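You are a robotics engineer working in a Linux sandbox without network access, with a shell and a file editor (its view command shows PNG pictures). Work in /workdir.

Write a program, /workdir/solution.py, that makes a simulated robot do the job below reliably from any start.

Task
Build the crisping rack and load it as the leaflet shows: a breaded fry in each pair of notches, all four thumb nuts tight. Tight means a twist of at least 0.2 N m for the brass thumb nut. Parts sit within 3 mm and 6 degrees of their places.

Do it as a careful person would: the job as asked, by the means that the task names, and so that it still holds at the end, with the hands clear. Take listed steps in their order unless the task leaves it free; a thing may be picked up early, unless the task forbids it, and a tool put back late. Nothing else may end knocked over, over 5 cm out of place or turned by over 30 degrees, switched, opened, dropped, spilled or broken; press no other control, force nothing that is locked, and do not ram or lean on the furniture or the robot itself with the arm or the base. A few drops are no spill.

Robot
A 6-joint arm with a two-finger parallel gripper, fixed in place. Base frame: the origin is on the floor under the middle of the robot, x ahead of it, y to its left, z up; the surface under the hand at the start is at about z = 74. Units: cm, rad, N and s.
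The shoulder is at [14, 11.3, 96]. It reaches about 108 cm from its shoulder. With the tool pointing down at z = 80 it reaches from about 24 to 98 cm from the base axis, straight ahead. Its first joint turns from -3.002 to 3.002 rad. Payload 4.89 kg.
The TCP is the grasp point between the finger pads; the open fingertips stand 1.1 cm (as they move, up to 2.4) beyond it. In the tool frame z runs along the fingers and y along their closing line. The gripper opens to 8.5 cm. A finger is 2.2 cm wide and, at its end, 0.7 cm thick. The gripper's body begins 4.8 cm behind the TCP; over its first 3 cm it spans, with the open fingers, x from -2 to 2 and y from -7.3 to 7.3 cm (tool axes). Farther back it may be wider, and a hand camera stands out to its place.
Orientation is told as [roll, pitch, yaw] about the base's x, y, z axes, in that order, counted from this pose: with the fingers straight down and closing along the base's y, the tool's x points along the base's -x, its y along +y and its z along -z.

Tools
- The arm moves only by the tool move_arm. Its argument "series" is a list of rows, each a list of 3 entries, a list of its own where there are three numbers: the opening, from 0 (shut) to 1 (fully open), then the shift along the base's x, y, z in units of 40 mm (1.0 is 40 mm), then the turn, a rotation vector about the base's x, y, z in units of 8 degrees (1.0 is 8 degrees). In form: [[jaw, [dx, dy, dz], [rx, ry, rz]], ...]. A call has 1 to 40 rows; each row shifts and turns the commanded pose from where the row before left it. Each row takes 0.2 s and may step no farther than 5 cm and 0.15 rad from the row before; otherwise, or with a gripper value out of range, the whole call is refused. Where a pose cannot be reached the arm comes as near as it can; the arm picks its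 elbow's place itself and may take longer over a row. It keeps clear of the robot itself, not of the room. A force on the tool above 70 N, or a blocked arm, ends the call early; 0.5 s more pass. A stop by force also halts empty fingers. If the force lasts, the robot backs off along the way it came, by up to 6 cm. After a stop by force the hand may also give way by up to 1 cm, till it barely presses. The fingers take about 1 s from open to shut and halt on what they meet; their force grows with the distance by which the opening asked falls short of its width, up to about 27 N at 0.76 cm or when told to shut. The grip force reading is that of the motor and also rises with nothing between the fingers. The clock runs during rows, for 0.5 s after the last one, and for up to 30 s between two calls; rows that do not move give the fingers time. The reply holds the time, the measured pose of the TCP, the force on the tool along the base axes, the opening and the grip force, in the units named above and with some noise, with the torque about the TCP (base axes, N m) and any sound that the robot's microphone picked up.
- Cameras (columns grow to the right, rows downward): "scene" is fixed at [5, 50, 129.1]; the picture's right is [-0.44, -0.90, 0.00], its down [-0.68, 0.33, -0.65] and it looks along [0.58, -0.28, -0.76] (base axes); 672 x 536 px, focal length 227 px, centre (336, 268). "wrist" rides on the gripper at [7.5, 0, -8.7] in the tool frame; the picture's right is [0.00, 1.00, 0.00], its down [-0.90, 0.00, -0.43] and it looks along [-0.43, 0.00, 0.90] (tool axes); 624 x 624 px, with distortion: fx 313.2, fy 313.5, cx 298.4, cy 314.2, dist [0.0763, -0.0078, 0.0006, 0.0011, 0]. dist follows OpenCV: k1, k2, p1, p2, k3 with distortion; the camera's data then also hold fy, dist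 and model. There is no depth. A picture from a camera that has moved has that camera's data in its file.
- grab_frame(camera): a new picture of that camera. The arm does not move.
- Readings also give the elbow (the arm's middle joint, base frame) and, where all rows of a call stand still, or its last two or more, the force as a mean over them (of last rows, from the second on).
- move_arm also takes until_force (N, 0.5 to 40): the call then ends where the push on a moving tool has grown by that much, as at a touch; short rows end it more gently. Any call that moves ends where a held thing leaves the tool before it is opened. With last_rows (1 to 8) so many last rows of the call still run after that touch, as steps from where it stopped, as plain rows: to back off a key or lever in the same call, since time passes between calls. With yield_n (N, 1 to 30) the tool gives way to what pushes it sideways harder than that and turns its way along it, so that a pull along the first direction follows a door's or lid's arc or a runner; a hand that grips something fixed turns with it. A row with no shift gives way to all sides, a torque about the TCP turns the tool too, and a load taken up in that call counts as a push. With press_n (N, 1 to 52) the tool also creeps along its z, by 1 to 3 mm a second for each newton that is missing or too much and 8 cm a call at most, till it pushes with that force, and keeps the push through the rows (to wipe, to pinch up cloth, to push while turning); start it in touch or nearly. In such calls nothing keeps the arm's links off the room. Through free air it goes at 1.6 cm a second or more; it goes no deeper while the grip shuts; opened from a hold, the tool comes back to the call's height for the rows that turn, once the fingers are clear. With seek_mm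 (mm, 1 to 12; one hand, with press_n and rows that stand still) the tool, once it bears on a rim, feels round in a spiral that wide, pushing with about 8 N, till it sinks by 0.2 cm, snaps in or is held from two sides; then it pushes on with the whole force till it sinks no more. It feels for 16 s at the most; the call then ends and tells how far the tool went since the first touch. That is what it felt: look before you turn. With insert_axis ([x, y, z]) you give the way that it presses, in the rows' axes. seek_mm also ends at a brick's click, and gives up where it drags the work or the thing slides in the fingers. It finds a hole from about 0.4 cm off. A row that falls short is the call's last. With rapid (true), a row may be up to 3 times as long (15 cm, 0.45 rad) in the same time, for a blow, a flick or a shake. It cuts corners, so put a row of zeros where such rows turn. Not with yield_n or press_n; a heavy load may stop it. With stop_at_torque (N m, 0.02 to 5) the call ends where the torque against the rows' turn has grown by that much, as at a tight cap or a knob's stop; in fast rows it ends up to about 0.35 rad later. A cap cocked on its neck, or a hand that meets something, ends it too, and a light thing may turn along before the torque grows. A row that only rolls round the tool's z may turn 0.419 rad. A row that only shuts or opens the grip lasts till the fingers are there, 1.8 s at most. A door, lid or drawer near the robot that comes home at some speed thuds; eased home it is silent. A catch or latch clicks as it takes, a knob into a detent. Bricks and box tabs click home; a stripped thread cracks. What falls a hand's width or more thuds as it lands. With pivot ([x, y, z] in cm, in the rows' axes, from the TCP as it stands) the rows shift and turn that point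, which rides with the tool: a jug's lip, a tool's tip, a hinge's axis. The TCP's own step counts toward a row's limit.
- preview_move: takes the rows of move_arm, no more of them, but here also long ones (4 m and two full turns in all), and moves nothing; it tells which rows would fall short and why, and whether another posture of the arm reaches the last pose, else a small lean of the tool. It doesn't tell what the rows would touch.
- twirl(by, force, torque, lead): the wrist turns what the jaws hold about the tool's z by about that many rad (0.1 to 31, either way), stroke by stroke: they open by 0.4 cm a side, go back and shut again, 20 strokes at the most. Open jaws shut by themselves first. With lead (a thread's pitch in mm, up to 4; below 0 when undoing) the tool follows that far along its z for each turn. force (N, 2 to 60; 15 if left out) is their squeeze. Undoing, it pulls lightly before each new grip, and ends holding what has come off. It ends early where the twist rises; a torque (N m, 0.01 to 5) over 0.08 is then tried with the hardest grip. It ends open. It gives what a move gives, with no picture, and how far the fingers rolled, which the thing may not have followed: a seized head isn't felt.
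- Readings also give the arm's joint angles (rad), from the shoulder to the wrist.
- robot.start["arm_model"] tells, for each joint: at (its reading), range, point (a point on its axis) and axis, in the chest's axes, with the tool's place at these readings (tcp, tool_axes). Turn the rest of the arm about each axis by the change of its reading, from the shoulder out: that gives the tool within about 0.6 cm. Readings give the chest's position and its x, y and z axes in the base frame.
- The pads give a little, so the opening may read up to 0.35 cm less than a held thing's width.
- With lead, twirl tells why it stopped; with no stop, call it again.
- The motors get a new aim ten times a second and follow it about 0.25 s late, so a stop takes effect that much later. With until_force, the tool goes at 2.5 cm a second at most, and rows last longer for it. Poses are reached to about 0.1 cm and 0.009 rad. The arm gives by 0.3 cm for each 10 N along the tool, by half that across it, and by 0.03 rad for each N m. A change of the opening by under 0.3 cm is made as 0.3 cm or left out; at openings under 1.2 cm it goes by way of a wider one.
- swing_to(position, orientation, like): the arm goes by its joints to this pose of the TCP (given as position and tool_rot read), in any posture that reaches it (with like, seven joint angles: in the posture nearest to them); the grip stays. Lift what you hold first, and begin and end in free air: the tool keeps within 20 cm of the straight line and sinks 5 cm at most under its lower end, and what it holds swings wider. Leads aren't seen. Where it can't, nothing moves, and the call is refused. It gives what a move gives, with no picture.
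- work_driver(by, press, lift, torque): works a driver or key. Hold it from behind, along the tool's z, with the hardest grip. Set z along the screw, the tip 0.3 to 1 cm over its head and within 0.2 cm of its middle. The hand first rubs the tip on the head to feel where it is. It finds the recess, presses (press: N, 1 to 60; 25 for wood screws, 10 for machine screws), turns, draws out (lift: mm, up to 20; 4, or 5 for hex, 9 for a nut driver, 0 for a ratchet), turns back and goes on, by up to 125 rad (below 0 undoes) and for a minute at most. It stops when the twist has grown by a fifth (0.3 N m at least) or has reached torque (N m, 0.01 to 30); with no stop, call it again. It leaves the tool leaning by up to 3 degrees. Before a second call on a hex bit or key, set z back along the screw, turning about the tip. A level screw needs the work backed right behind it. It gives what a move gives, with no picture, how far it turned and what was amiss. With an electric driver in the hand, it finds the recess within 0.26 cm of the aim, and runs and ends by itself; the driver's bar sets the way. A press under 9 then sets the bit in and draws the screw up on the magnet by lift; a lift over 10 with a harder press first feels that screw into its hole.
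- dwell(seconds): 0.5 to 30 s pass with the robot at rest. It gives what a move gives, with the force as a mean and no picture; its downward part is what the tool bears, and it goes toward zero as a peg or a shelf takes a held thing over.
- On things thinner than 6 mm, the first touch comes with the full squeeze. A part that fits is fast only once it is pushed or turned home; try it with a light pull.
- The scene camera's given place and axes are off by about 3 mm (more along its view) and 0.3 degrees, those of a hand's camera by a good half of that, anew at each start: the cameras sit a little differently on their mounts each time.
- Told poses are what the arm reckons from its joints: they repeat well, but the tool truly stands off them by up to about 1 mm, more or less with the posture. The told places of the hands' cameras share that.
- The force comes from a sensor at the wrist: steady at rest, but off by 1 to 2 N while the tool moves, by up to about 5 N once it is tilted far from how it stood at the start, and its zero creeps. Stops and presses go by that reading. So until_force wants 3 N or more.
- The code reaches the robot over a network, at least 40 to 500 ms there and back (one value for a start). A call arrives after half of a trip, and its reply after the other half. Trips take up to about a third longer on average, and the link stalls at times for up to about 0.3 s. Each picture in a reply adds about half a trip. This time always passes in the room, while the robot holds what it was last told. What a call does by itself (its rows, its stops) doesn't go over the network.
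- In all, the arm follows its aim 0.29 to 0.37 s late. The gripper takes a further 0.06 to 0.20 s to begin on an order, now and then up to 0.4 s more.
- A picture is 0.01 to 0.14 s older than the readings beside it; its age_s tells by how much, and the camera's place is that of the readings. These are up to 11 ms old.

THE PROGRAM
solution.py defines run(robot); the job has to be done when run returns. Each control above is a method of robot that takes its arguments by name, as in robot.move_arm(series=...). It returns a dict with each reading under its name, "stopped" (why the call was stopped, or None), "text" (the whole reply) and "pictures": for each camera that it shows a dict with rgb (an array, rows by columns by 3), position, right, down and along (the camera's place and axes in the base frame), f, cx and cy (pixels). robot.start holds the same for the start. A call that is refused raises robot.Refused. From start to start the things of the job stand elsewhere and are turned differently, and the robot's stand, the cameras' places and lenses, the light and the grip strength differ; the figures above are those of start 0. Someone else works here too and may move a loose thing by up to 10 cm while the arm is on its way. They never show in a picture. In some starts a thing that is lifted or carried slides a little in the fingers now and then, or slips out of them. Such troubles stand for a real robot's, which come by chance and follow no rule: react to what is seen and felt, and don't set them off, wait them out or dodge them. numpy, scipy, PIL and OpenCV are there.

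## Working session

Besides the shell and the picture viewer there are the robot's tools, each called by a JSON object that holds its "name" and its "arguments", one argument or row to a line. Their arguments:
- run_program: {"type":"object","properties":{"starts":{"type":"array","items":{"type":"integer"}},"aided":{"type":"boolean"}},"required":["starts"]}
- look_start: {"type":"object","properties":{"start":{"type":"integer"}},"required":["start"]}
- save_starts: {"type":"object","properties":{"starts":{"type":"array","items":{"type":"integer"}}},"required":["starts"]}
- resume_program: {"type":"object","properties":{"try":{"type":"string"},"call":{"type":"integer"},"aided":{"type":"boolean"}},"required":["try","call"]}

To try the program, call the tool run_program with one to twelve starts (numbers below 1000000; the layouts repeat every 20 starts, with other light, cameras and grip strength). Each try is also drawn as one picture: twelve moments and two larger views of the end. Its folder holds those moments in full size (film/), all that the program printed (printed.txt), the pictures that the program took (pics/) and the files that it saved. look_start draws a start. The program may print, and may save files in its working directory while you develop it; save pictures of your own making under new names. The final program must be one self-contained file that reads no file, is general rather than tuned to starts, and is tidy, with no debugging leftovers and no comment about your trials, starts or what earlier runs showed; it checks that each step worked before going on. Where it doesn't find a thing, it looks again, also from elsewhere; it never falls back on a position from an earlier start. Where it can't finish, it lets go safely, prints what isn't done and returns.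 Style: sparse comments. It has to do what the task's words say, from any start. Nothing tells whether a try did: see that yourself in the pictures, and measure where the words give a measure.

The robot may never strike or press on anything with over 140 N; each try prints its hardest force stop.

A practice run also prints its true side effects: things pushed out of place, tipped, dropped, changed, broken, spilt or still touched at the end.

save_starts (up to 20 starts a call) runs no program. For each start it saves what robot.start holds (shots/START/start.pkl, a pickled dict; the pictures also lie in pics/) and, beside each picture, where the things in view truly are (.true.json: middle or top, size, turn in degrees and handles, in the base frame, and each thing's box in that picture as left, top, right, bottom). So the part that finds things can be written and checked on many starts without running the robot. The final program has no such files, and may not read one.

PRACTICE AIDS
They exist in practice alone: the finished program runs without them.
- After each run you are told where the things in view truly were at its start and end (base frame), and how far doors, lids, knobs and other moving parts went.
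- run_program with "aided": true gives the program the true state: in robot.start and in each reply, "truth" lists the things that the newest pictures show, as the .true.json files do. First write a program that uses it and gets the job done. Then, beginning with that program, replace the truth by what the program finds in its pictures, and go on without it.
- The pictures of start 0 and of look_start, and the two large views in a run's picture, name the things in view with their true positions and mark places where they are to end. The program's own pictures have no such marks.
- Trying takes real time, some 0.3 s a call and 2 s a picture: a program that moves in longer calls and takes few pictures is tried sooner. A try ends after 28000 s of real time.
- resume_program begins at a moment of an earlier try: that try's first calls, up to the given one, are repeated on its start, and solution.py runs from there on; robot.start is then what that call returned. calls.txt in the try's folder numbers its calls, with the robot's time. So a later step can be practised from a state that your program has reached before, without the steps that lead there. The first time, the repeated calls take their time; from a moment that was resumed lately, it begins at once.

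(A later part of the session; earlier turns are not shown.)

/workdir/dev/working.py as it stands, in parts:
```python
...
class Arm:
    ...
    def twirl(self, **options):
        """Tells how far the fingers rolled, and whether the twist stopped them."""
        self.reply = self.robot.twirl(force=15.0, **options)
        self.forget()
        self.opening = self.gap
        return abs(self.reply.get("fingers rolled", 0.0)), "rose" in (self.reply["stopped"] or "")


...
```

{"name": "run_program", "arguments": {
  "starts": [412,413,414,415,416,417,418,419,401,408,400,404]
}}

```text
start 412: the program ran to its end; ended at 1159 s after 302 calls; force stops 0; side effects: none; picture: runs/040_start412/film.png
truly, at the start (base frame, cm): drip pan middle [52.3, 24.0, 79.6], turned -45.0 degrees; notched rail middle [16.3, 39.2, 74.9], turned 5.0 degrees; rack spacer middle [40.9, 66.8, 76.0], turned 28.0 degrees; notched rail middle [43.7, 54.6, 74.9], turned 144.0 degrees; rack spacer middle [60.1, 35.3, 76.0], turned -125.0 degrees; notched rail middle [35.6, 21.7, 74.9], turned 135.0 degrees; rack spacer middle [38.7, 49.4, 76.0], turned -49.0 degrees; notched rail middle [32.8, 48.7, 74.9], turned -48.0 degrees; rack spacer middle [34.0, 54.0, 76.0], turned -149.0 degrees; breaded fry middle [65.5, 1.6, 75.3], turned -50.0 degrees; breaded fry middle [68.6, -2.5, 75.3], turned -54.0 degrees; breaded fry middle [71.8, -6.6, 75.3], turned -51.0 degrees; breaded fry middle [75.0, -10.7, 75.3], turned -55.0 degrees; breaded fry middle [76.1, 9.8, 75.3], turned -53.0 degrees; breaded fry middle [79.3, 5.7, 75.3], turned -49.0 degrees; breaded fry middle [82.4, 1.5, 75.3], turned -54.0 degrees
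truly, at the end (base frame, cm): drip pan middle [52.3, 24.0, 79.6], turned -45.0 degrees; notched rail middle [49.8, 21.4, 82.9], turned -45.0 degrees; rack spacer middle [57.9, 13.4, 80.0], turned 23.0 degrees; notched rail middle [49.8, 21.5, 77.1], turned 135.0 degrees; rack spacer middle [46.7, 34.7, 80.0], turned -95.0 degrees; notched rail middle [54.9, 26.6, 77.1], turned 135.0 degrees; rack spacer middle [41.6, 29.6, 80.0], turned -50.0 degrees; notched rail middle [54.9, 26.6, 82.9], turned 135.0 degrees; rack spacer middle [62.9, 18.4, 80.0], turned -150.0 degrees; breaded fry middle [53.8, 22.5, 77.9], turned -45.0 degrees; breaded fry middle [47.6, 28.7, 77.9], turned -45.0 degrees; breaded fry middle [53.9, 22.5, 83.7], turned -45.0 degrees; breaded fry middle [50.7, 25.6, 83.7], turned -45.0 degrees; breaded fry middle [56.9, 19.4, 77.9], turned -45.0 degrees; breaded fry middle [50.7, 25.6, 77.9], turned -45.0 degrees; breaded fry middle [56.9, 19.3, 83.7], turned -45.0 degrees
The rack is built, tightened and loaded.

start 413: the program ran to its end; ended at 1302 s after 302 calls; force stops 0; side effects: none; picture: runs/040_start413/film.png
truly, at the start (base frame, cm): drip pan middle [70.2, 20.3, 79.6], turned -45.0 degrees; notched rail middle [36.5, 29.4, 74.9], turned -39.0 degrees; rack spacer middle [57.2, 62.3, 76.0], turned 15.0 degrees; notched rail middle [39.4, 34.0, 74.9], turned -44.0 degrees; rack spacer middle [28.1, 30.8, 76.0], turned 135.0 degrees; notched rail middle [45.0, 35.7, 74.9], turned -46.0 degrees; rack spacer middle [77.6, 35.9, 76.0], turned 93.0 degrees; notched rail middle [51.4, 45.4, 74.9], turned -70.0 degrees; rack spacer middle [83.5, 26.5, 76.0], turned 104.0 degrees; breaded fry middle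 [76.6, -3.5, 75.3], turned -47.0 degrees; breaded fry middle [80.0, -7.4, 75.3], turned -51.0 degrees; breaded fry middle [83.4, -11.4, 75.3], turned -48.0 degrees; breaded fry middle [86.8, -15.3, 75.3], turned -52.0 degrees; breaded fry middle [86.7, 5.3, 75.3], turned -50.0 degrees; breaded fry middle [90.1, 1.4, 75.3], turned -46.0 degrees; breaded fry middle [93.6, -2.6, 75.3], turned -51.0 degrees
truly, at the end (base frame, cm): drip pan middle [70.1, 20.3, 79.6], turned -45.0 degrees; notched rail middle [67.6, 17.7, 77.1], turned -45.0 degrees; rack spacer middle [75.7, 9.7, 80.0], turned 20.0 degrees; notched rail middle [67.6, 17.7, 82.9], turned -45.0 degrees; rack spacer middle [59.4, 25.8, 80.0], turned 152.0 degrees; notched rail middle [72.7, 22.9, 77.1], turned -45.0 degrees; rack spacer middle [64.4, 31.0, 80.0], turned 122.0 degrees; notched rail middle [72.6, 22.8, 82.9], turned 135.0 degrees; rack spacer middle [80.8, 14.8, 80.0], turned 134.0 degrees; breaded fry middle [71.7, 18.7, 77.9], turned -44.0 degrees; breaded fry middle [65.4, 24.9, 77.9], turned -45.0 degrees; breaded fry middle [71.7, 18.7, 83.7], turned -45.0 degrees; breaded fry middle [68.4, 21.9, 83.7], turned -44.0 degrees; breaded fry middle [74.8, 15.6, 77.9], turned -45.0 degrees; breaded fry middle [68.5, 21.8, 77.9], turned -45.0 degrees; breaded fry middle [74.7, 15.7, 83.7], turned -45.0 degrees
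The rack is built, tightened and loaded.

start 414: the program ran to its end; ended at 1512 s after 321 calls; force stops 0; side effects: none; picture: runs/040_start414/film.png
truly, at the start (base frame, cm): drip pan middle [70.6, 33.6, 79.6], turned -51.0 degrees; notched rail middle [39.2, 31.7, 74.9], turned 148.0 degrees; rack spacer middle [51.8, 75.2, 76.0], turned 96.0 degrees; notched rail middle [36.9, 45.1, 74.9], turned -40.0 degrees; rack spacer middle [62.0, 70.5, 76.0], turned -74.0 degrees; notched rail middle [39.8, 49.1, 74.9], turned -46.0 degrees; rack spacer middle [52.1, 63.8, 76.0], turned 175.0 degrees; notched rail middle [46.3, 54.3, 74.9], turned -45.0 degrees; rack spacer middle [57.4, 26.9, 76.0], turned 49.0 degrees; breaded fry middle [76.9, 7.2, 75.3], turned -40.0 degrees; breaded fry middle [80.7, 3.7, 75.3], turned -44.0 degrees; breaded fry middle [84.6, 0.2, 75.3], turned -41.0 degrees; breaded fry middle [88.4, -3.3, 75.3], turned -45.0 degrees; breaded fry middle [85.9, 17.1, 75.3], turned -43.0 degrees; breaded fry middle [89.8, 13.6, 75.3], turned -39.0 degrees; breaded fry middle [93.6, 10.1, 75.3], turned -44.0 degrees
truly, at the end (base frame, cm): drip pan middle [70.4, 33.6, 79.6], turned -51.0 degrees; notched rail middle [73.3, 35.9, 77.1], turned 129.0 degrees; rack spacer middle [74.9, 22.4, 80.0], turned 90.0 degrees; notched rail middle [67.7, 31.4, 82.9], turned -51.0 degrees; rack spacer middle [80.5, 27.0, 80.0], turned -73.0 degrees; notched rail middle [73.2, 35.8, 82.9], turned -51.0 degrees; rack spacer middle [66.0, 44.7, 80.0], turned 169.0 degrees; notched rail middle [67.7, 31.3, 77.1], turned -51.0 degrees; rack spacer middle [60.4, 40.2, 80.0], turned 62.0 degrees; breaded fry middle [74.6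, 28.4, 77.9], turned -51.0 degrees; breaded fry middle [69.1, 35.3, 77.9], turned -51.0 degrees; breaded fry middle [71.9, 31.9, 83.7], turned -51.0 degrees; breaded fry middle [69.1, 35.3, 83.7], turned -51.0 degrees; breaded fry middle [71.8, 31.9, 77.9], turned -51.0 degrees; breaded fry middle [66.2, 38.6, 77.9], turned -51.0 degrees; breaded fry middle [74.6, 28.5, 83.7], turned -51.0 degrees
The rack is built, tightened and loaded.

start 415: the program ran to its end; ended at 1236 s after 311 calls; force stops 0; side effects: none; picture: runs/040_start415/film.png
truly, at the start (base frame, cm): drip pan middle [63.7, 21.6, 79.6], turned -48.0 degrees; notched rail middle [25.9, 29.8, 74.9], turned -46.0 degrees; rack spacer middle [59.9, 43.7, 76.0], turned 19.0 degrees; notched rail middle [31.6, 32.7, 74.9], turned -48.0 degrees; rack spacer middle [55.4, 40.8, 76.0], turned -79.0 degrees; notched rail middle [37.4, 37.3, 74.9], turned -37.0 degrees; rack spacer middle [40.4, 56.4, 76.0], turned -50.0 degrees; notched rail middle [42.0, 44.8, 74.9], turned -34.0 degrees; rack spacer middle [43.9, 20.3, 76.0], turned -98.0 degrees; breaded fry middle [74.1, -5.3, 75.3], turned -32.0 degrees; breaded fry middle [78.4, -8.2, 75.3], turned -36.0 degrees; breaded fry middle [82.7, -11.1, 75.3], turned -33.0 degrees; breaded fry middle [86.9, -14.1, 75.3], turned -37.0 degrees; breaded fry middle [81.7, 5.8, 75.3], turned -35.0 degrees; breaded fry middle [85.9, 2.9, 75.3], turned -31.0 degrees; breaded fry middle [90.2, -0.1, 75.3], turned -36.0 degrees
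truly, at the end (base frame, cm): drip pan middle [63.6, 21.6, 79.6], turned -48.0 degrees; notched rail middle [61.0, 19.2, 82.9], turned 132.0 degrees; rack spacer middle [74.0, 15.4, 80.0], turned 31.0 degrees; notched rail middle [66.4, 24.0, 82.9], turned -48.0 degrees; rack spacer middle [58.6, 32.4, 80.0], turned -52.0 degrees; notched rail middle [66.3, 24.0, 77.1], turned -48.0 degrees; rack spacer middle [68.7, 10.6, 80.0], turned -53.0 degrees; notched rail middle [61.0, 19.2, 77.1], turned -48.0 degrees; rack spacer middle [53.2, 27.6, 80.0], turned -70.0 degrees; breaded fry middle [65.1, 19.9, 77.9], turned -48.0 degrees; breaded fry middle [65.1, 20.0, 83.7], turned -48.0 degrees; breaded fry middle [62.2, 23.2, 83.7], turned -48.0 degrees; breaded fry middle [59.3, 26.5, 83.7], turned -48.0 degrees; breaded fry middle [68.0, 16.7, 77.9], turned -48.0 degrees; breaded fry middle [62.1, 23.2, 77.9], turned -48.0 degrees; breaded fry middle [59.2, 26.4, 77.9], turned -48.0 degrees
The rack is built, tightened and loaded.

start 416: the program ran to its end; ended at 1377 s after 303 calls; force stops 0; side effects: none; picture: runs/040_start416/film.png
truly, at the start (base frame, cm): drip pan middle [65.9, 23.7, 79.6], turned -44.0 degrees; notched rail middle [29.2, 29.4, 74.9], turned -43.0 degrees; rack spacer middle [57.6, 57.8, 76.0], turned 37.0 degrees; notched rail middle [34.1, 36.2, 74.9], turned 147.0 degrees; rack spacer middle [60.0, 60.9, 76.0], turned -127.0 degrees; notched rail middle [41.6, 41.9, 74.9], turned -43.0 degrees; rack spacer middle [52.8, 56.3, 76.0], turned -109.0 degrees; notched rail middle [47.2, 48.6, 74.9], turned -40.0 degrees; rack spacer middle [67.0, 41.7, 76.0], turned 95.0 degrees; breaded fry middle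 [78.3, 0.7, 75.3], turned -46.0 degrees; breaded fry middle [81.8, -3.2, 75.3], turned -50.0 degrees; breaded fry middle [85.3, -7.1, 75.3], turned -47.0 degrees; breaded fry middle [88.7, -10.9, 75.3], turned -51.0 degrees; breaded fry middle [88.3, 9.6, 75.3], turned -49.0 degrees; breaded fry middle [91.8, 5.7, 75.3], turned -45.0 degrees; breaded fry middle [95.2, 1.9, 75.3], turned -50.0 degrees
truly, at the end (base frame, cm): drip pan middle [65.9, 23.7, 79.6], turned -44.0 degrees; notched rail middle [63.5, 21.1, 82.9], turned -44.0 degrees; rack spacer middle [76.7, 18.3, 80.0], turned 37.0 degrees; notched rail middle [68.5, 26.3, 82.9], turned 136.0 degrees; rack spacer middle [71.7, 13.1, 80.0], turned -126.0 degrees; notched rail middle [63.5, 21.2, 77.1], turned -44.0 degrees; rack spacer middle [55.1, 29.0, 80.0], turned -111.0 degrees; notched rail middle [68.5, 26.3, 77.1], turned -44.0 degrees; rack spacer middle [60.1, 34.3, 80.0], turned 115.0 degrees; breaded fry middle [67.5, 22.2, 77.9], turned -44.0 degrees; breaded fry middle [64.3, 25.2, 77.9], turned -44.0 degrees; breaded fry middle [67.6, 22.3, 83.7], turned -44.0 degrees; breaded fry middle [64.4, 25.3, 83.7], turned -44.0 degrees; breaded fry middle [70.7, 19.2, 77.9], turned -44.0 degrees; breaded fry middle [61.2, 28.3, 77.9], turned -44.0 degrees; breaded fry middle [70.7, 19.1, 83.7], turned -44.0 degrees
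The rack is built, tightened and loaded.

start 417: the program ran to its end; ended at 1245 s after 303 calls; force stops 0; side effects: none; picture: runs/040_start417/film.png
truly, at the start (base frame, cm): drip pan middle [59.3, 32.6, 79.6], turned -47.0 degrees; notched rail middle [22.5, 40.2, 74.9], turned -45.0 degrees; rack spacer middle [44.1, 43.2, 76.0], turned 46.0 degrees; notched rail middle [28.6, 43.6, 74.9], turned -39.0 degrees; rack spacer middle [52.0, 55.6, 76.0], turned 25.0 degrees; notched rail middle [32.2, 48.8, 74.9], turned -44.0 degrees; rack spacer middle [22.0, 35.1, 76.0], turned 24.0 degrees; notched rail middle [39.7, 58.0, 74.9], turned -40.0 degrees; rack spacer middle [37.5, 26.9, 76.0], turned -30.0 degrees; breaded fry middle [68.7, 5.5, 75.3], turned -54.0 degrees; breaded fry middle [71.6, 1.2, 75.3], turned -58.0 degrees; breaded fry middle [74.5, -3.1, 75.3], turned -55.0 degrees; breaded fry middle [77.4, -7.4, 75.3], turned -59.0 degrees; breaded fry middle [79.9, 13.0, 75.3], turned -57.0 degrees; breaded fry middle [82.8, 8.7, 75.3], turned -53.0 degrees; breaded fry middle [85.7, 4.3, 75.3], turned -58.0 degrees
truly, at the end (base frame, cm): drip pan middle [59.3, 32.6, 79.6], turned -47.0 degrees; notched rail middle [56.7, 30.1, 82.9], turned 133.0 degrees; rack spacer middle [69.6, 26.5, 80.0], turned 88.0 degrees; notched rail middle [56.7, 30.1, 77.1], turned -48.0 degrees; rack spacer middle [54.1, 43.5, 80.0], turned 21.0 degrees; notched rail middle [61.9, 35.0, 82.9], turned 132.0 degrees; rack spacer middle [64.3, 21.6, 80.0], turned 21.0 degrees; notched rail middle [62.0, 34.9, 77.1], turned -47.0 degrees; rack spacer middle [48.8, 38.5, 80.0], turned -3.0 degrees; breaded fry middle [60.7, 30.9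, 77.9], turned -47.0 degrees; breaded fry middle [54.8, 37.3, 77.9], turned -47.0 degrees; breaded fry middle [63.7, 27.7, 83.7], turned -48.0 degrees; breaded fry middle [54.9, 37.4, 83.7], turned -47.0 degrees; breaded fry middle [63.8, 27.7, 77.9], turned -47.0 degrees; breaded fry middle [57.8, 34.1, 77.9], turned -48.0 degrees; breaded fry middle [60.8, 30.9, 83.7], turned -48.0 degrees
The rack is built, tightened and loaded.

start 418: the program ran to its end; ended at 1184 s after 307 calls; force stops 0; side effects: none; picture: runs/040_start418/film.png
truly, at the start (base frame, cm): drip pan middle [59.4, 24.0, 79.6], turned -45.0 degrees; notched rail middle [21.4, 30.9, 74.9], turned -39.0 degrees; rack spacer middle [43.6, 40.3, 76.0], turned 24.0 degrees; notched rail middle [27.8, 38.1, 74.9], turned -53.0 degrees; rack spacer middle [35.5, 17.0, 76.0], turned 55.0 degrees; notched rail middle [35.2, 41.7, 74.9], turned -48.0 degrees; rack spacer middle [67.0, 36.7, 76.0], turned -162.0 degrees; notched rail middle [50.4, 51.3, 74.9], turned 136.0 degrees; rack spacer middle [42.1, 45.0, 76.0], turned 131.0 degrees; breaded fry middle [73.1, -2.1, 75.3], turned -35.0 degrees; breaded fry middle [77.3, -5.2, 75.3], turned -39.0 degrees; breaded fry middle [81.5, -8.3, 75.3], turned -36.0 degrees; breaded fry middle [85.6, -11.4, 75.3], turned -40.0 degrees; breaded fry middle [81.1, 8.6, 75.3], turned -38.0 degrees; breaded fry middle [85.3, 5.5, 75.3], turned -34.0 degrees; breaded fry middle [89.5, 2.4, 75.3], turned -39.0 degrees
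truly, at the end (base frame, cm): drip pan middle [59.4, 24.0, 79.6], turned -45.0 degrees; notched rail middle [56.9, 21.4, 82.9], turned -45.0 degrees; rack spacer middle [48.7, 29.5, 80.0], turned 9.0 degrees; notched rail middle [61.9, 26.5, 82.9], turned 135.0 degrees; rack spacer middle [65.0, 13.3, 80.0], turned 100.0 degrees; notched rail middle [56.8, 21.4, 77.1], turned -45.0 degrees; rack spacer middle [53.8, 34.7, 80.0], turned -131.0 degrees; notched rail middle [61.9, 26.5, 77.1], turned 135.0 degrees; rack spacer middle [70.1, 18.4, 80.0], turned 131.0 degrees; breaded fry middle [60.9, 22.5, 77.9], turned -45.0 degrees; breaded fry middle [64.0, 19.4, 83.7], turned -45.0 degrees; breaded fry middle [60.9, 22.5, 83.7], turned -45.0 degrees; breaded fry middle [54.7, 28.7, 83.7], turned -45.0 degrees; breaded fry middle [64.0, 19.4, 77.9], turned -45.0 degrees; breaded fry middle [57.8, 25.6, 77.9], turned -45.0 degrees; breaded fry middle [54.6, 28.7, 77.9], turned -45.0 degrees
The rack is built, tightened and loaded.

start 419: the program ran to its end; ended at 1324 s after 336 calls; force stops 0; side effects: none; picture: runs/040_start419/film.png
truly, at the start (base frame, cm): drip pan middle [58.1, -23.6, 79.6], turned -87.0 degrees; notched rail middle [41.9, 3.0, 74.9], turned -88.0 degrees; rack spacer middle [77.4, 18.3, 76.0], turned 41.0 degrees; notched rail middle [47.0, 5.5, 74.9], turned -91.0 degrees; rack spacer middle [66.2, -4.6, 76.0], turned -162.0 degrees; notched rail middle [51.8, 8.3, 74.9], turned 87.0 degrees; rack spacer middle [81.7, 4.9, 76.0], turned 34.0 degrees; notched rail middle [61.7, 7.1, 74.9], turned -89.0 degrees; rack spacer middle [37.0, 8.6, 76.0], turned -75.0 degrees; breaded fry middle [52.6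, -50.8, 75.3], turned -93.0 degrees; breaded fry middle [52.1, -56.0, 75.3], turned -97.0 degrees; breaded fry middle [51.6, -61.1, 75.3], turned -94.0 degrees; breaded fry middle [51.2, -66.3, 75.3], turned -98.0 degrees; breaded fry middle [65.9, -52.0, 75.3], turned -96.0 degrees; breaded fry middle [65.5, -57.2, 75.3], turned -92.0 degrees; breaded fry middle [65.0, -62.3, 75.3], turned -97.0 degrees
truly, at the end (base frame, cm): drip pan middle [58.1, -23.6, 79.6], turned -87.0 degrees; notched rail middle [54.5, -23.9, 77.1], turned -87.0 degrees; rack spacer middle [62.4, -34.9, 80.0], turned 43.0 degrees; notched rail middle [54.5, -23.9, 82.9], turned -87.0 degrees; rack spacer middle [61.0, -12.0, 80.0], turned -111.0 degrees; notched rail middle [61.7, -23.5, 82.9], turned 93.0 degrees; rack spacer middle [55.1, -35.3, 80.0], turned 115.0 degrees; notched rail middle [61.7, -23.5, 77.1], turned -87.0 degrees; breaded fry middle [58.5, -30.3, 77.9], turned -87.0 degrees; breaded fry middle [57.9, -21.5, 77.9], turned -87.0 degrees; breaded fry middle [58.5, -30.3, 83.7], turned -87.0 degrees; breaded fry middle [57.9, -21.4, 83.7], turned -87.0 degrees; breaded fry middle [58.1, -25.9, 77.9], turned -87.0 degrees; breaded fry middle [57.7, -17.1, 77.9], turned -87.0 degrees; breaded fry middle [58.2, -25.9, 83.7], turned -87.0 degrees; breaded fry middle [57.7, -17.1, 83.7], turned -87.0 degrees
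The rack is built, tightened and loaded.

start 401: the program ran to its end; ended at 1251 s after 314 calls; force stops 0; side effects: none; picture: runs/040_start401/film.png
truly, at the start (base frame, cm): drip pan middle [66.2, 23.1, 79.6], turned -48.0 degrees; notched rail middle [31.4, 33.1, 74.9], turned -49.0 degrees; rack spacer middle [60.9, 57.9, 76.0], turned 13.0 degrees; notched rail middle [35.8, 37.9, 74.9], turned -43.0 degrees; rack spacer middle [48.9, 60.3, 76.0], turned 57.0 degrees; notched rail middle [39.4, 43.7, 74.9], turned -42.0 degrees; rack spacer middle [54.1, 47.0, 76.0], turned -26.0 degrees; notched rail middle [46.7, 47.1, 74.9], turned -46.0 degrees; rack spacer middle [68.4, 45.5, 76.0], turned 164.0 degrees; breaded fry middle [79.7, 2.7, 75.3], turned -43.0 degrees; breaded fry middle [83.4, -0.9, 75.3], turned -47.0 degrees; breaded fry middle [87.1, -4.6, 75.3], turned -44.0 degrees; breaded fry middle [90.8, -8.2, 75.3], turned -48.0 degrees; breaded fry middle [89.1, 12.3, 75.3], turned -46.0 degrees; breaded fry middle [92.8, 8.6, 75.3], turned -42.0 degrees; breaded fry middle [96.5, 5.0, 75.3], turned -47.0 degrees
truly, at the end (base frame, cm): drip pan middle [66.2, 23.1, 79.6], turned -48.0 degrees; notched rail middle [63.6, 20.6, 82.9], turned -48.0 degrees; rack spacer middle [76.6, 17.0, 80.0], turned 20.0 degrees; notched rail middle [63.6, 20.6, 77.1], turned -48.0 degrees; rack spacer middle [71.3, 12.1, 80.0], turned 55.0 degrees; notched rail middle [68.9, 25.4, 82.9], turned -48.0 degrees; rack spacer middle [55.8, 29.1, 80.0], turned -14.0 degrees; notched rail middle [68.9, 25.4, 77.1], turned -48.0 degrees; rack spacer middle [61.1, 34.0, 80.0], turned 177.0 degrees; breaded fry middle [64.7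, 24.6, 77.9], turned -48.0 degrees; breaded fry middle [70.7, 18.1, 83.7], turned -48.0 degrees; breaded fry middle [67.7, 21.4, 77.9], turned -48.0 degrees; breaded fry middle [61.8, 27.9, 77.9], turned -48.0 degrees; breaded fry middle [70.7, 18.2, 77.9], turned -48.0 degrees; breaded fry middle [67.7, 21.4, 83.7], turned -48.0 degrees; breaded fry middle [64.7, 24.6, 83.7], turned -48.0 degrees
The rack is built, tightened and loaded.

start 408: the program ran to its end; ended at 1264 s after 304 calls; force stops 0; side effects: none; picture: runs/040_start408/film.png
truly, at the start (base frame, cm): drip pan middle [78.9, 27.1, 79.6], turned -45.0 degrees; notched rail middle [41.9, 36.1, 74.9], turned -41.0 degrees; rack spacer middle [64.5, 22.1, 76.0], turned -125.0 degrees; notched rail middle [46.0, 43.4, 74.9], turned -41.0 degrees; rack spacer middle [37.9, 32.8, 76.0], turned -166.0 degrees; notched rail middle [50.5, 47.3, 74.9], turned -47.0 degrees; rack spacer middle [49.5, 62.2, 76.0], turned 155.0 degrees; notched rail middle [58.7, 48.2, 74.9], turned -53.0 degrees; rack spacer middle [62.7, 65.0, 76.0], turned 98.0 degrees; breaded fry middle [85.3, -1.5, 75.3], turned -34.0 degrees; breaded fry middle [89.5, -4.6, 75.3], turned -38.0 degrees; breaded fry middle [93.7, -7.6, 75.3], turned -35.0 degrees; breaded fry middle [97.9, -10.7, 75.3], turned -39.0 degrees; breaded fry middle [93.1, 9.3, 75.3], turned -37.0 degrees; breaded fry middle [97.3, 6.3, 75.3], turned -33.0 degrees; breaded fry middle [101.5, 3.2, 75.3], turned -38.0 degrees
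truly, at the end (base frame, cm): drip pan middle [78.8, 27.0, 79.6], turned -45.0 degrees; notched rail middle [76.4, 24.5, 82.9], turned -45.0 degrees; rack spacer middle [68.2, 32.6, 80.0], turned -95.0 degrees; notched rail middle [76.4, 24.5, 77.1], turned -45.0 degrees; rack spacer middle [84.5, 16.4, 80.0], turned -152.0 degrees; notched rail middle [81.4, 29.7, 82.9], turned -45.0 degrees; rack spacer middle [89.5, 21.6, 80.0], turned 157.0 degrees; notched rail middle [81.4, 29.7, 77.1], turned -45.0 degrees; rack spacer middle [73.2, 37.7, 80.0], turned 99.0 degrees; breaded fry middle [80.4, 25.5, 77.9], turned -45.0 degrees; breaded fry middle [77.3, 28.6, 77.9], turned -44.0 degrees; breaded fry middle [74.1, 31.7, 77.9], turned -45.0 degrees; breaded fry middle [80.4, 25.5, 83.7], turned -44.0 degrees; breaded fry middle [83.5, 22.5, 77.9], turned -45.0 degrees; breaded fry middle [83.5, 22.5, 83.7], turned -45.0 degrees; breaded fry middle [77.3, 28.7, 83.7], turned -45.0 degrees
The rack is built, tightened and loaded.

start 400: the program ran to its end; ended at 1208 s after 302 calls; force stops 0; side effects: none; picture: runs/040_start400/film.png
truly, at the start (base frame, cm): drip pan middle [54.5, 25.3, 79.6], turned -40.0 degrees; notched rail middle [17.3, 33.2, 74.9], turned -36.0 degrees; rack spacer middle [28.9, 49.4, 76.0], turned 177.0 degrees; notched rail middle [22.3, 37.1, 74.9], turned -46.0 degrees; rack spacer middle [33.9, 62.7, 76.0], turned 103.0 degrees; notched rail middle [26.5, 41.9, 74.9], turned -35.0 degrees; rack spacer middle [52.3, 48.1, 76.0], turned -71.0 degrees; notched rail middle [43.4, 57.4, 74.9], turned -121.0 degrees; rack spacer middle [28.8, 21.3, 76.0], turned 179.0 degrees; breaded fry middle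 [67.8, 0.8, 75.3], turned -47.0 degrees; breaded fry middle [71.2, -3.2, 75.3], turned -51.0 degrees; breaded fry middle [74.5, -7.1, 75.3], turned -48.0 degrees; breaded fry middle [77.9, -11.1, 75.3], turned -52.0 degrees; breaded fry middle [78.0, 9.5, 75.3], turned -50.0 degrees; breaded fry middle [81.3, 5.5, 75.3], turned -46.0 degrees; breaded fry middle [84.7, 1.6, 75.3], turned -51.0 degrees
truly, at the end (base frame, cm): drip pan middle [54.4, 25.2, 79.6], turned -40.0 degrees; notched rail middle [52.2, 22.5, 82.9], turned -40.0 degrees; rack spacer middle [65.5, 20.5, 80.0], turned -178.0 degrees; notched rail middle [56.8, 28.0, 82.9], turned 140.0 degrees; rack spacer middle [60.8, 15.1, 80.0], turned 93.0 degrees; notched rail middle [52.1, 22.4, 77.1], turned -40.0 degrees; rack spacer middle [48.0, 35.4, 80.0], turned -51.0 degrees; notched rail middle [56.8, 28.0, 77.1], turned 140.0 degrees; rack spacer middle [43.3, 29.9, 80.0], turned -153.0 degrees; breaded fry middle [56.1, 23.7, 77.9], turned -40.0 degrees; breaded fry middle [49.4, 29.5, 77.9], turned -40.0 degrees; breaded fry middle [56.1, 23.8, 83.7], turned -40.0 degrees; breaded fry middle [49.4, 29.5, 83.7], turned -40.0 degrees; breaded fry middle [59.4, 20.9, 77.9], turned -41.0 degrees; breaded fry middle [52.8, 26.6, 77.9], turned -40.0 degrees; breaded fry middle [59.4, 20.9, 83.7], turned -40.0 degrees
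The rack is built, tightened and loaded.

start 404: the program ran to its end; ended at 1221 s after 304 calls; force stops 0; side effects: none; picture: runs/040_start404/film.png
truly, at the start (base frame, cm): drip pan middle [47.8, 27.6, 79.6], turned -41.0 degrees; notched rail middle [16.2, 41.8, 74.9], turned -48.0 degrees; rack spacer middle [8.9, 40.0, 76.0], turned -132.0 degrees; notched rail middle [31.1, 64.9, 74.9], turned 84.0 degrees; rack spacer middle [34.7, 51.3, 76.0], turned -30.0 degrees; notched rail middle [21.8, 45.7, 74.9], turned -53.0 degrees; rack spacer middle [13.2, 37.8, 76.0], turned -76.0 degrees; notched rail middle [25.9, 51.3, 74.9], turned -46.0 degrees; rack spacer middle [27.7, 29.6, 76.0], turned 171.0 degrees; breaded fry middle [58.1, -2.6, 75.3], turned -38.0 degrees; breaded fry middle [62.1, -5.9, 75.3], turned -42.0 degrees; breaded fry middle [66.1, -9.2, 75.3], turned -39.0 degrees; breaded fry middle [70.1, -12.5, 75.3], turned -43.0 degrees; breaded fry middle [66.6, 7.8, 75.3], turned -41.0 degrees; breaded fry middle [70.6, 4.4, 75.3], turned -37.0 degrees; breaded fry middle [74.6, 1.1, 75.3], turned -42.0 degrees
truly, at the end (base frame, cm): drip pan middle [47.7, 27.5, 79.6], turned -41.0 degrees; notched rail middle [45.4, 24.8, 82.9], turned 139.0 degrees; rack spacer middle [54.1, 17.2, 80.0], turned 171.0 degrees; notched rail middle [45.4, 24.8, 77.1], turned -41.0 degrees; rack spacer middle [41.5, 37.8, 80.0], turned -25.0 degrees; notched rail middle [50.1, 30.3, 77.1], turned 139.0 degrees; rack spacer middle [58.8, 22.7, 80.0], turned -103.0 degrees; notched rail middle [50.1, 30.2, 82.9], turned 139.0 degrees; rack spacer middle [36.7, 32.4, 80.0], turned -141.0 degrees; breaded fry middle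 [42.7, 31.8, 77.9], turned -41.0 degrees; breaded fry middle [52.7, 23.2, 83.7], turned -41.0 degrees; breaded fry middle [46.1, 29.0, 83.7], turned -41.0 degrees; breaded fry middle [42.8, 31.9, 83.7], turned -41.0 degrees; breaded fry middle [52.7, 23.2, 77.9], turned -41.0 degrees; breaded fry middle [49.4, 26.1, 77.9], turned -41.0 degrees; breaded fry middle [46.1, 28.9, 77.9], turned -41.0 degrees
The rack is built, tightened and loaded.
```

```bash
cd /workdir; ls runs/040_start414 runs/040_start414/film; ls runs/040_start414/pics | tail -5; grep -n -i "twirl" runs/040_start414/calls.txt | head -5; head -5 runs/040_start414/calls.txt | cut -c1-200; for d in runs/040_*; do echo $d $(grep -c twirl $d/calls.txt) $(grep -c -i "left the tool" $d/calls.txt) $(grep -c -i "rose" $d/calls.txt); done
```

```text
runs/040_start414:
calls.txt
film
film.png
pics
printed.txt
solution.py

runs/040_start414/film:
00_0s.png
01_46s.png
02_75s.png
03_117s.png
04_167s.png
05_212s.png
06_302s.png
07_381s.png
08_771s.png
09_1149s.png
10_1333s.png
11_1512s.png
363_wrist.png
369_wrist.json
369_wrist.png
371_wrist.json
371_wrist.png
206:206 482.9 s twirl
207:207 545.8 s twirl
208:208 612.8 s twirl
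209:209 684.9 s twirl
223:223 770.9 s twirl
1 0.1 s grab_frame
2 1.8 s move_arm
3 2.0 s grab_frame
4 6.5 s move_arm
5 6.7 s grab_frame
runs/040_start400 12 0 0
runs/040_start401 12 0 0
runs/040_start404 12 0 0
runs/040_start408 12 0 0
runs/040_start412 12 0 0
runs/040_start413 12 0 0
runs/040_start414 15 0 0
runs/040_start415 12 0 0
runs/040_start416 13 0 0
runs/040_start417 12 0 0
runs/040_start418 12 0 0
runs/040_start419 12 0 0
```

View /workdir/runs/040_start414/film.png

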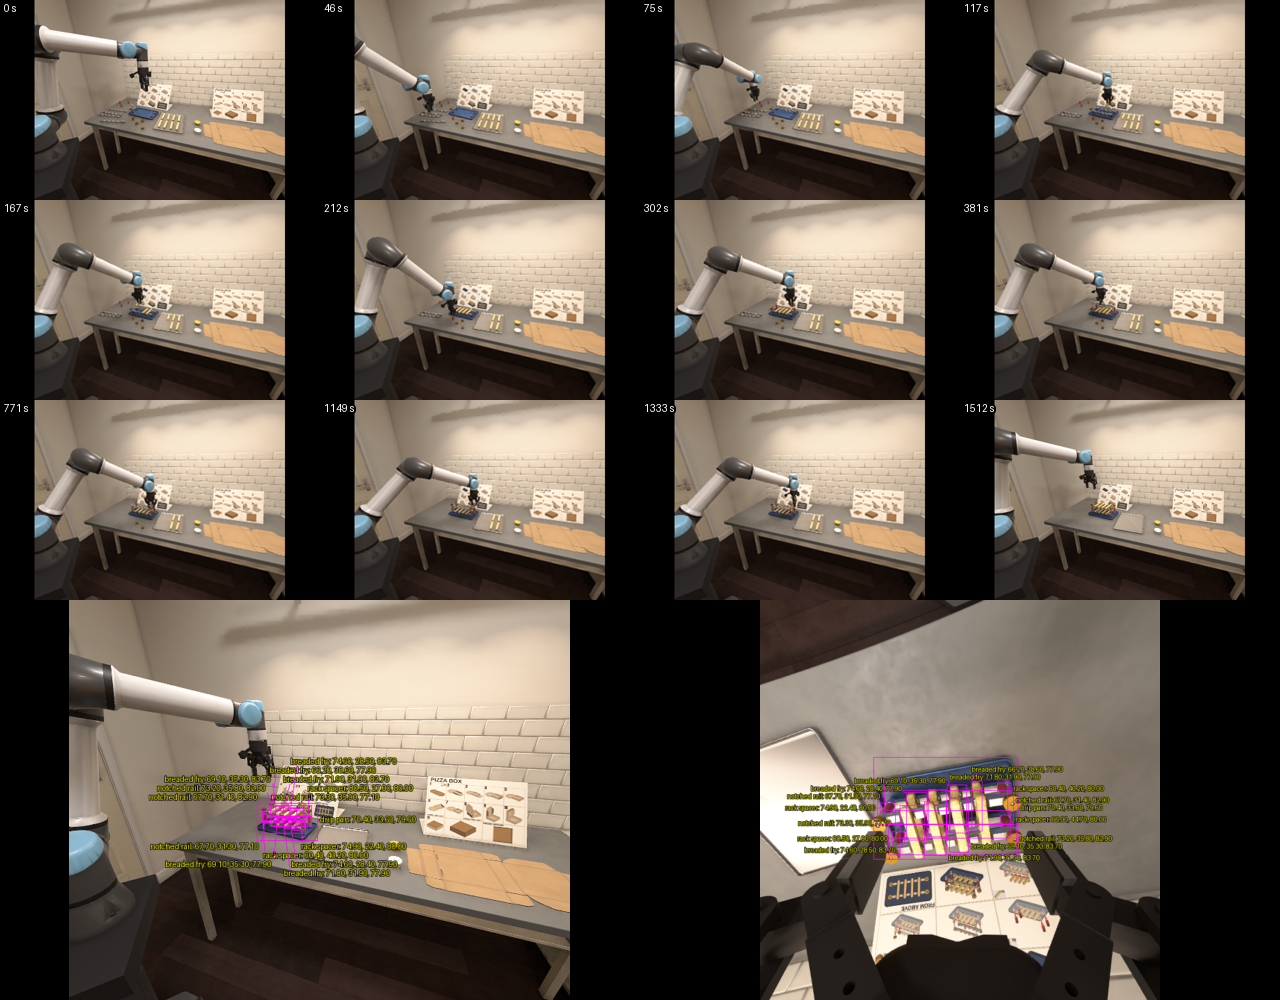

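```bash
cd /workdir; cat > dev/truthcheck.py <<'EOF'
import numpy as np, sys
def report(data):
    for line in data.strip().split('\n'):
        name, pan, spacers, fries = line.split('|')
        px, py, yaw = map(float, pan.split()); yaw = np.radians(yaw)
        S = np.array(spacers.split(), float).reshape(-1, 2); F = np.array(fries.split(), float).reshape(-1, 2)
        def local(P, c, a): return (P - c) @ np.array([[np.cos(a), -np.sin(a)], [np.sin(a), np.cos(a)]])
        c = np.array([px, py]); L = local(S, c, yaw); G = np.sign(L) * (11.5, 3.6)
        yaw += np.sum(G[:, 0] * L[:, 1] - G[:, 1] * L[:, 0]) / np.sum(G * G)
        c = (c + (S.mean(0) if len(S) == 4 else c)) / 2
        L = local(F, c, yaw); n = np.array([-6.6, -2.2, 2.2, 6.6])
        e = np.hypot(np.abs(L[:, :1] - n).min(1), L[:, 1])
        print(name, 'spacers %.2f' % np.linalg.norm(local(S, c, yaw) - G, axis=1).max(), 'fries max %.2f' % e.max(), e.round(2))
if __name__ == '__main__': report(sys.stdin.read())
EOF
python3 dev/truthcheck.py <<'EOF'
412|52.3 24.0 -45|57.9 13.4 46.7 34.7 41.6 29.6 62.9 18.4|53.8 22.5 47.6 28.7 53.9 22.5 50.7 25.6 56.9 19.4 50.7 25.6 56.9 19.3
413|70.1 20.3 -45|75.7 9.7 59.4 25.8 64.4 31.0 80.8 14.8|71.7 18.7 65.4 24.9 71.7 18.7 68.4 21.9 74.8 15.6 68.5 21.8 74.7 15.7
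414|70.4 33.6 -51|74.9 22.4 80.5 27.0 66.0 44.7 60.4 40.2|74.6 28.4 69.1 35.3 71.9 31.9 69.1 35.3 71.8 31.9 66.2 38.6 74.6 28.5
415|63.6 21.6 -48|74.0 15.4 58.6 32.4 68.7 10.6 53.2 27.6|65.1 19.9 65.1 20.0 62.2 23.2 59.3 26.5 68.0 16.7 62.1 23.2 59.2 26.4
416|65.9 23.7 -44|76.7 18.3 71.7 13.1 55.1 29.0 60.1 34.3|67.5 22.2 64.3 25.2 67.6 22.3 64.4 25.3 70.7 19.2 61.2 28.3 70.7 19.1
417|59.3 32.6 -47|69.6 26.5 54.1 43.5 64.3 21.6 48.8 38.5|60.7 30.9 54.8 37.3 63.7 27.7 54.9 37.4 63.8 27.7 57.8 34.1 60.8 30.9
418|59.4 24.0 -45|48.7 29.5 65.0 13.3 53.8 34.7 70.1 18.4|60.9 22.5 64.0 19.4 60.9 22.5 54.7 28.7 64.0 19.4 57.8 25.6 54.6 28.7
419|58.1 -23.6 -87|62.4 -34.9 61.0 -12.0 55.1 -35.3|58.5 -30.3 57.9 -21.5 58.5 -30.3 57.9 -21.4 58.1 -25.9 57.7 -17.1 58.2 -25.9 57.7 -17.1
401|66.2 23.1 -48|76.6 17.0 71.3 12.1 55.8 29.1 61.1 34.0|64.7 24.6 70.7 18.1 67.7 21.4 61.8 27.9 70.7 18.2 67.7 21.4 64.7 24.6
408|78.8 27.0 -45|68.2 32.6 84.5 16.4 89.5 21.6 73.2 37.7|80.4 25.5 77.3 28.6 74.1 31.7 80.4 25.5 83.5 22.5 83.5 22.5 77.3 28.7
400|54.4 25.2 -40|65.5 20.5 60.8 15.1 48.0 35.4 43.3 29.9|56.1 23.7 49.4 29.5 56.1 23.8 49.4 29.5 59.4 20.9 52.8 26.6 59.4 20.9
404|47.7 27.5 -41|54.1 17.2 41.5 37.8 58.8 22.7 36.7 32.4|42.7 31.8 52.7 23.2 46.1 29.0 42.8 31.9 52.7 23.2 49.4 26.1 46.1 28.9
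EOF
cat > dev/lastpics.py <<'EOF'
import sys, glob, cv2, numpy as np
tiles=[]
for d in sorted(glob.glob(f'/workdir/runs/{sys.argv[1]}_*')):
    f=sorted(glob.glob(d+'/pics/*_wrist.png'), key=lambda s:int(s.split('/')[-1].split('_')[0]))[-1]
    im=cv2.imread(f)[20:400,110:490].copy(); cv2.putText(im,d.split('start')[1],(5,22),0,0.7,(0,255,0),2); tiles.append(im)
while len(tiles)%4: tiles.append(tiles[0]*0)
cv2.imwrite('/workdir/dev/a.jpg',np.vstack([np.hstack(tiles[i:i+4]) for i in range(0,len(tiles),4)]))
EOF
python3 dev/lastpics.py 040; cat runs/040_start414/calls.txt | grep twirl | tr '\n' ';'
```

```text
412 spacers 0.07 fries max 0.08 [0.06 0.03 0.07 0.05 0.08 0.05 0.07]
413 spacers 0.06 fries max 0.13 [0.08 0.05 0.08 0.13 0.08 0.06 0.09]
414 spacers 0.09 fries max 0.11 [0.08 0.07 0.09 0.07 0.02 0.11 0.02]
415 spacers 0.10 fries max 0.14 [0.02 0.08 0.07 0.14 0.06 0.04 0.04]
416 spacers 0.06 fries max 0.18 [0.04 0.02 0.18 0.12 0.09 0.07 0.04]
417 spacers 0.11 fries max 0.13 [0.05 0.13 0.01 0.11 0.09 0.09 0.08]
418 spacers 0.06 fries max 0.14 [0.09 0.1  0.09 0.06 0.1  0.07 0.14]
419 spacers 0.09 fries max 0.16 [0.11 0.12 0.11 0.07 0.16 0.09 0.11 0.09]
401 spacers 0.05 fries max 0.11 [0.1  0.11 0.05 0.07 0.05 0.05 0.1 ]
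408 spacers 0.10 fries max 0.12 [0.01 0.04 0.04 0.01 0.11 0.11 0.12]
400 spacers 0.08 fries max 0.09 [0.09 0.03 0.03 0.03 0.05 0.08 0.05]
404 spacers 0.08 fries max 0.08 [0.08 0.03 0.05 0.06 0.03 0.03 0.06]
206 482.9 s twirl;207 545.8 s twirl;208 612.8 s twirl;209 684.9 s twirl;223 770.9 s twirl;224 833.1 s twirl;225 878.3 s twirl;239 963.6 s twirl;240 1026.3 s twirl;241 1062.8 s twirl;255 1149.0 s twirl;256 1212.2 s twirl;257 1272.3 s twirl;258 1333.2 s twirl;259 1405.2 s twirl;
```

View /workdir/dev/a.jpg

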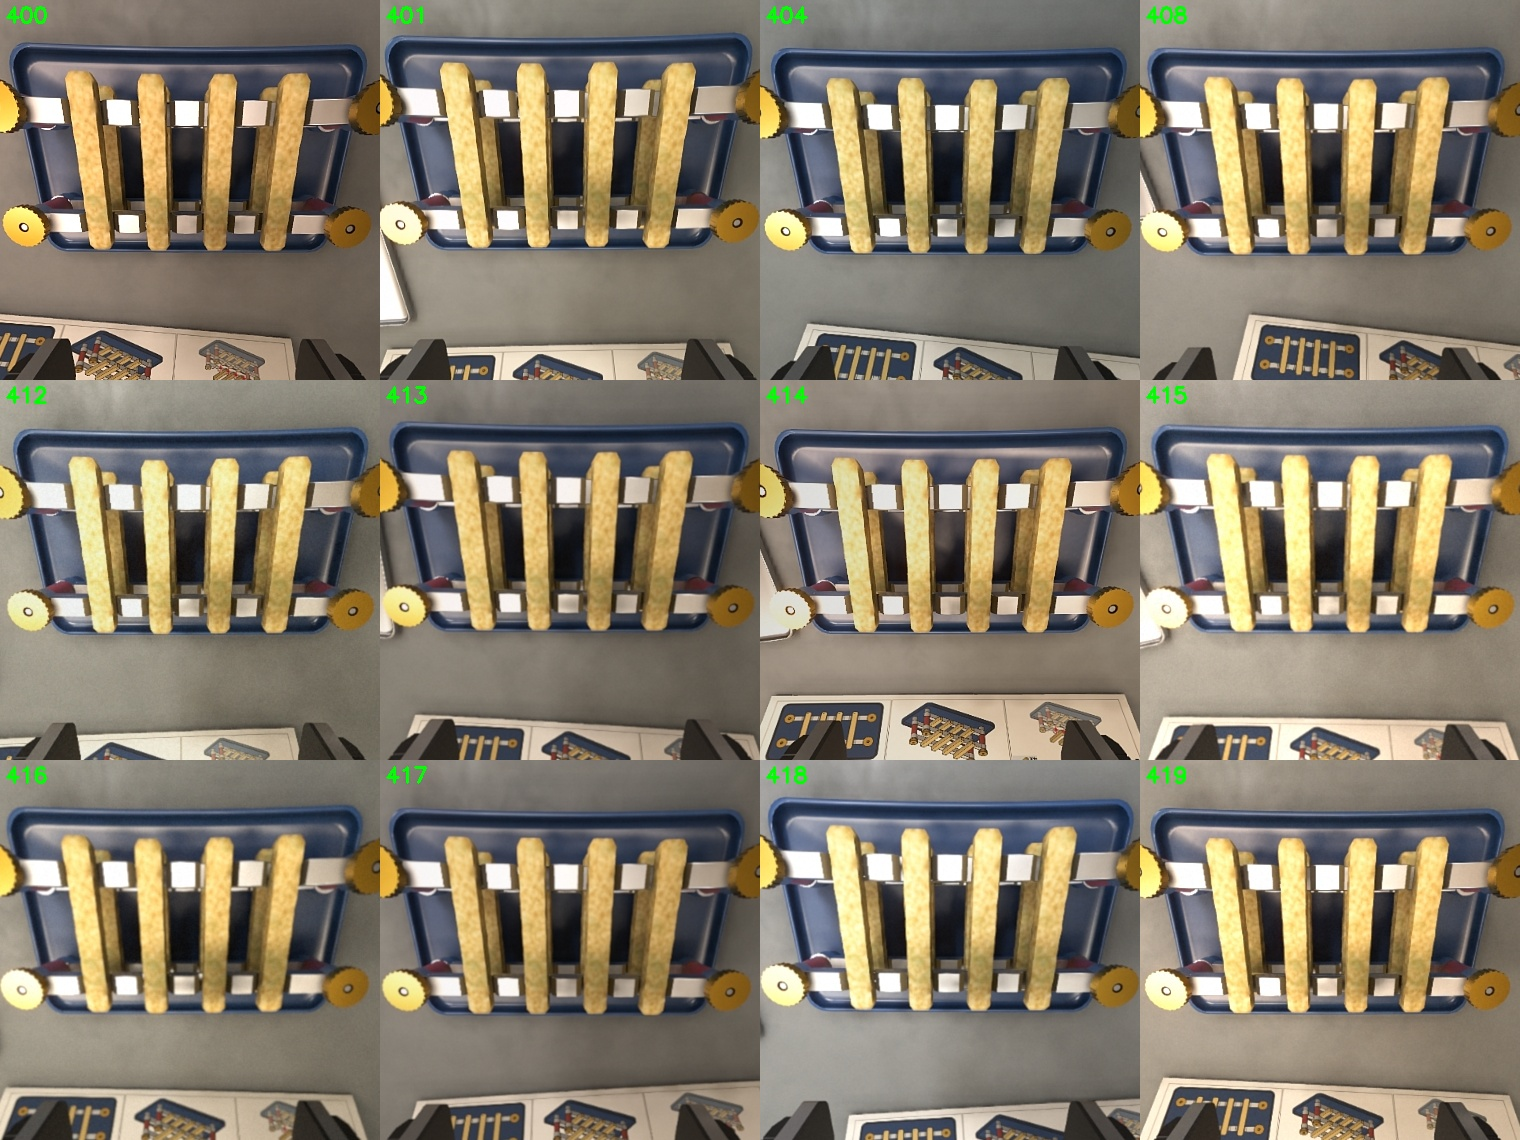

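```bash
cd /workdir; cp solution.py dev/final_040.py; sed -n 248,262p runs/040_start414/calls.txt; cat > solution.py <<'EOF'
def run(robot):
    print(robot.start["text"][:400])
    for k in range(6):
        r = robot.twirl(force=15.0, by=25.0, torque=0.3, lead=1.0)
        print(r["position"], r["tool_rot"], r["ft_force"], r["torque"], r["finger_gap"], r.get("fingers rolled"), r.get("strokes"), r["stopped"])
        if r["stopped"]: break
EOF
```

```text
248 1073.3 s move_arm
249 1075.1 s move_arm
250 1077.5 s move_arm
251 1080.5 s move_arm
252 1080.7 s grab_frame
253 1082.1 s move_arm
254 1083.8 s move_arm
255 1149.0 s twirl
256 1212.2 s twirl
257 1272.3 s twirl
258 1333.2 s twirl
259 1405.2 s twirl
260 1406.6 s move_arm
261 1407.8 s move_arm
262 1408.0 s grab_frame
```

{"name": "resume_program", "arguments": {
  "try": "040_start414",
  "call": 254,
  "aided": true
}}

```text
start 414: the program ran to its end; ended at 1405 s after 5 calls; force stops 0; side effects: none; picture: runs/041_start414/film.png
truly, at the start (base frame, cm): drip pan middle [70.6, 33.6, 79.6], turned -51.0 degrees; notched rail middle [39.2, 31.7, 74.9], turned 148.0 degrees; rack spacer middle [51.8, 75.2, 76.0], turned 96.0 degrees; notched rail middle [36.9, 45.1, 74.9], turned -40.0 degrees; rack spacer middle [62.0, 70.5, 76.0], turned -74.0 degrees; notched rail middle [39.8, 49.1, 74.9], turned -46.0 degrees; rack spacer middle [52.1, 63.8, 76.0], turned 175.0 degrees; notched rail middle [46.3, 54.3, 74.9], turned -45.0 degrees; rack spacer middle [57.4, 26.9, 76.0], turned 49.0 degrees; breaded fry middle [76.9, 7.2, 75.3], turned -40.0 degrees; breaded fry middle [80.7, 3.7, 75.3], turned -44.0 degrees; breaded fry middle [84.6, 0.2, 75.3], turned -41.0 degrees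; breaded fry middle [88.4, -3.3, 75.3], turned -45.0 degrees; breaded fry middle [85.9, 17.1, 75.3], turned -43.0 degrees; breaded fry middle [89.8, 13.6, 75.3], turned -39.0 degrees; breaded fry middle [93.6, 10.1, 75.3], turned -44.0 degrees
truly, at the end (base frame, cm): drip pan middle [70.4, 33.6, 79.6], turned -51.0 degrees; notched rail middle [73.3, 35.9, 77.1], turned 129.0 degrees; rack spacer middle [74.9, 22.4, 80.0], turned 90.0 degrees; notched rail middle [67.7, 31.4, 82.9], turned -51.0 degrees; rack spacer middle [80.5, 27.0, 80.0], turned -73.0 degrees; notched rail middle [73.2, 35.8, 82.9], turned -51.0 degrees; notched rail middle [67.7, 31.3, 77.1], turned -51.0 degrees; rack spacer middle [60.4, 40.2, 80.0], turned 62.0 degrees; breaded fry middle [74.6, 28.4, 77.9], turned -51.0 degrees; breaded fry middle [69.1, 35.3, 77.9], turned -51.0 degrees; breaded fry middle [84.6, 0.2, 75.3], turned -41.0 degrees; breaded fry middle [88.4, -3.3, 75.3], turned -45.0 degrees; breaded fry middle [71.8, 31.9, 77.9], turned -51.0 degrees; breaded fry middle [66.2, 38.6, 77.9], turned -51.0 degrees; breaded fry middle [93.6, 10.1, 75.3], turned -44.0 degrees; breaded fry middle [97.4, 6.6, 75.3], turned -41.0 degrees
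time: 1083.8
position: [80.54, 27.01, 87.15]
tool_rot: [0.002, -0.009, 0.688]
ft_force: [-0.9, 0.7, 0.5]
torque: [-0.03, -0.06, -0.01]
finger_gap: 2.57
grip_force: 21.5
joint angles: [0.176, 0.824, 0.0, 1.101, 1.932, 1.566, -0.511]
elbow: [36.6, 6.19, 124.9]
joints allow a turn about the tool's z of: [3.491, -2.443]
chest position: [0.01, 0.01, 96.02]
chest axes: [[1.0, 0.0, 0.0], [0.0, 1.0, 0.0],
[80.44, 26.96, 86.93] [0.017, 0.004, -2.457] [-0.1, 1.0, 0.1] [-0.11, -0.02, 0.0] 3.91 18.85 7 None
[80.46, 26.97, 86.61] [0.01, 0.002, -2.452] [-0.7, 0.5, 0.3] [-0.04, -0.1, 0.0] 3.91 15.708 6 None
[80.49, 26.87, 86.58] [0.005, 0.009, -2.552] [-0.3, 0.6, -0.2] [-0.05, -0.06, -0.01] 3.91 9.425 7 None
[80.43, 26.94, 86.56] [0.005, -0.014, -0.214] [0.0, 1.0, -0.3] [-0.11, 0.0, -0.02] 4.13 10.245 6 None
[80.45, 26.96, 86.51] [0.005, 0.01, -1.815] [-0.5, 0.5, -0.4] [-0.05, -0.06, -0.03] 4.03 8.919 9 the twist at the wrist rose to the torque asked for
```

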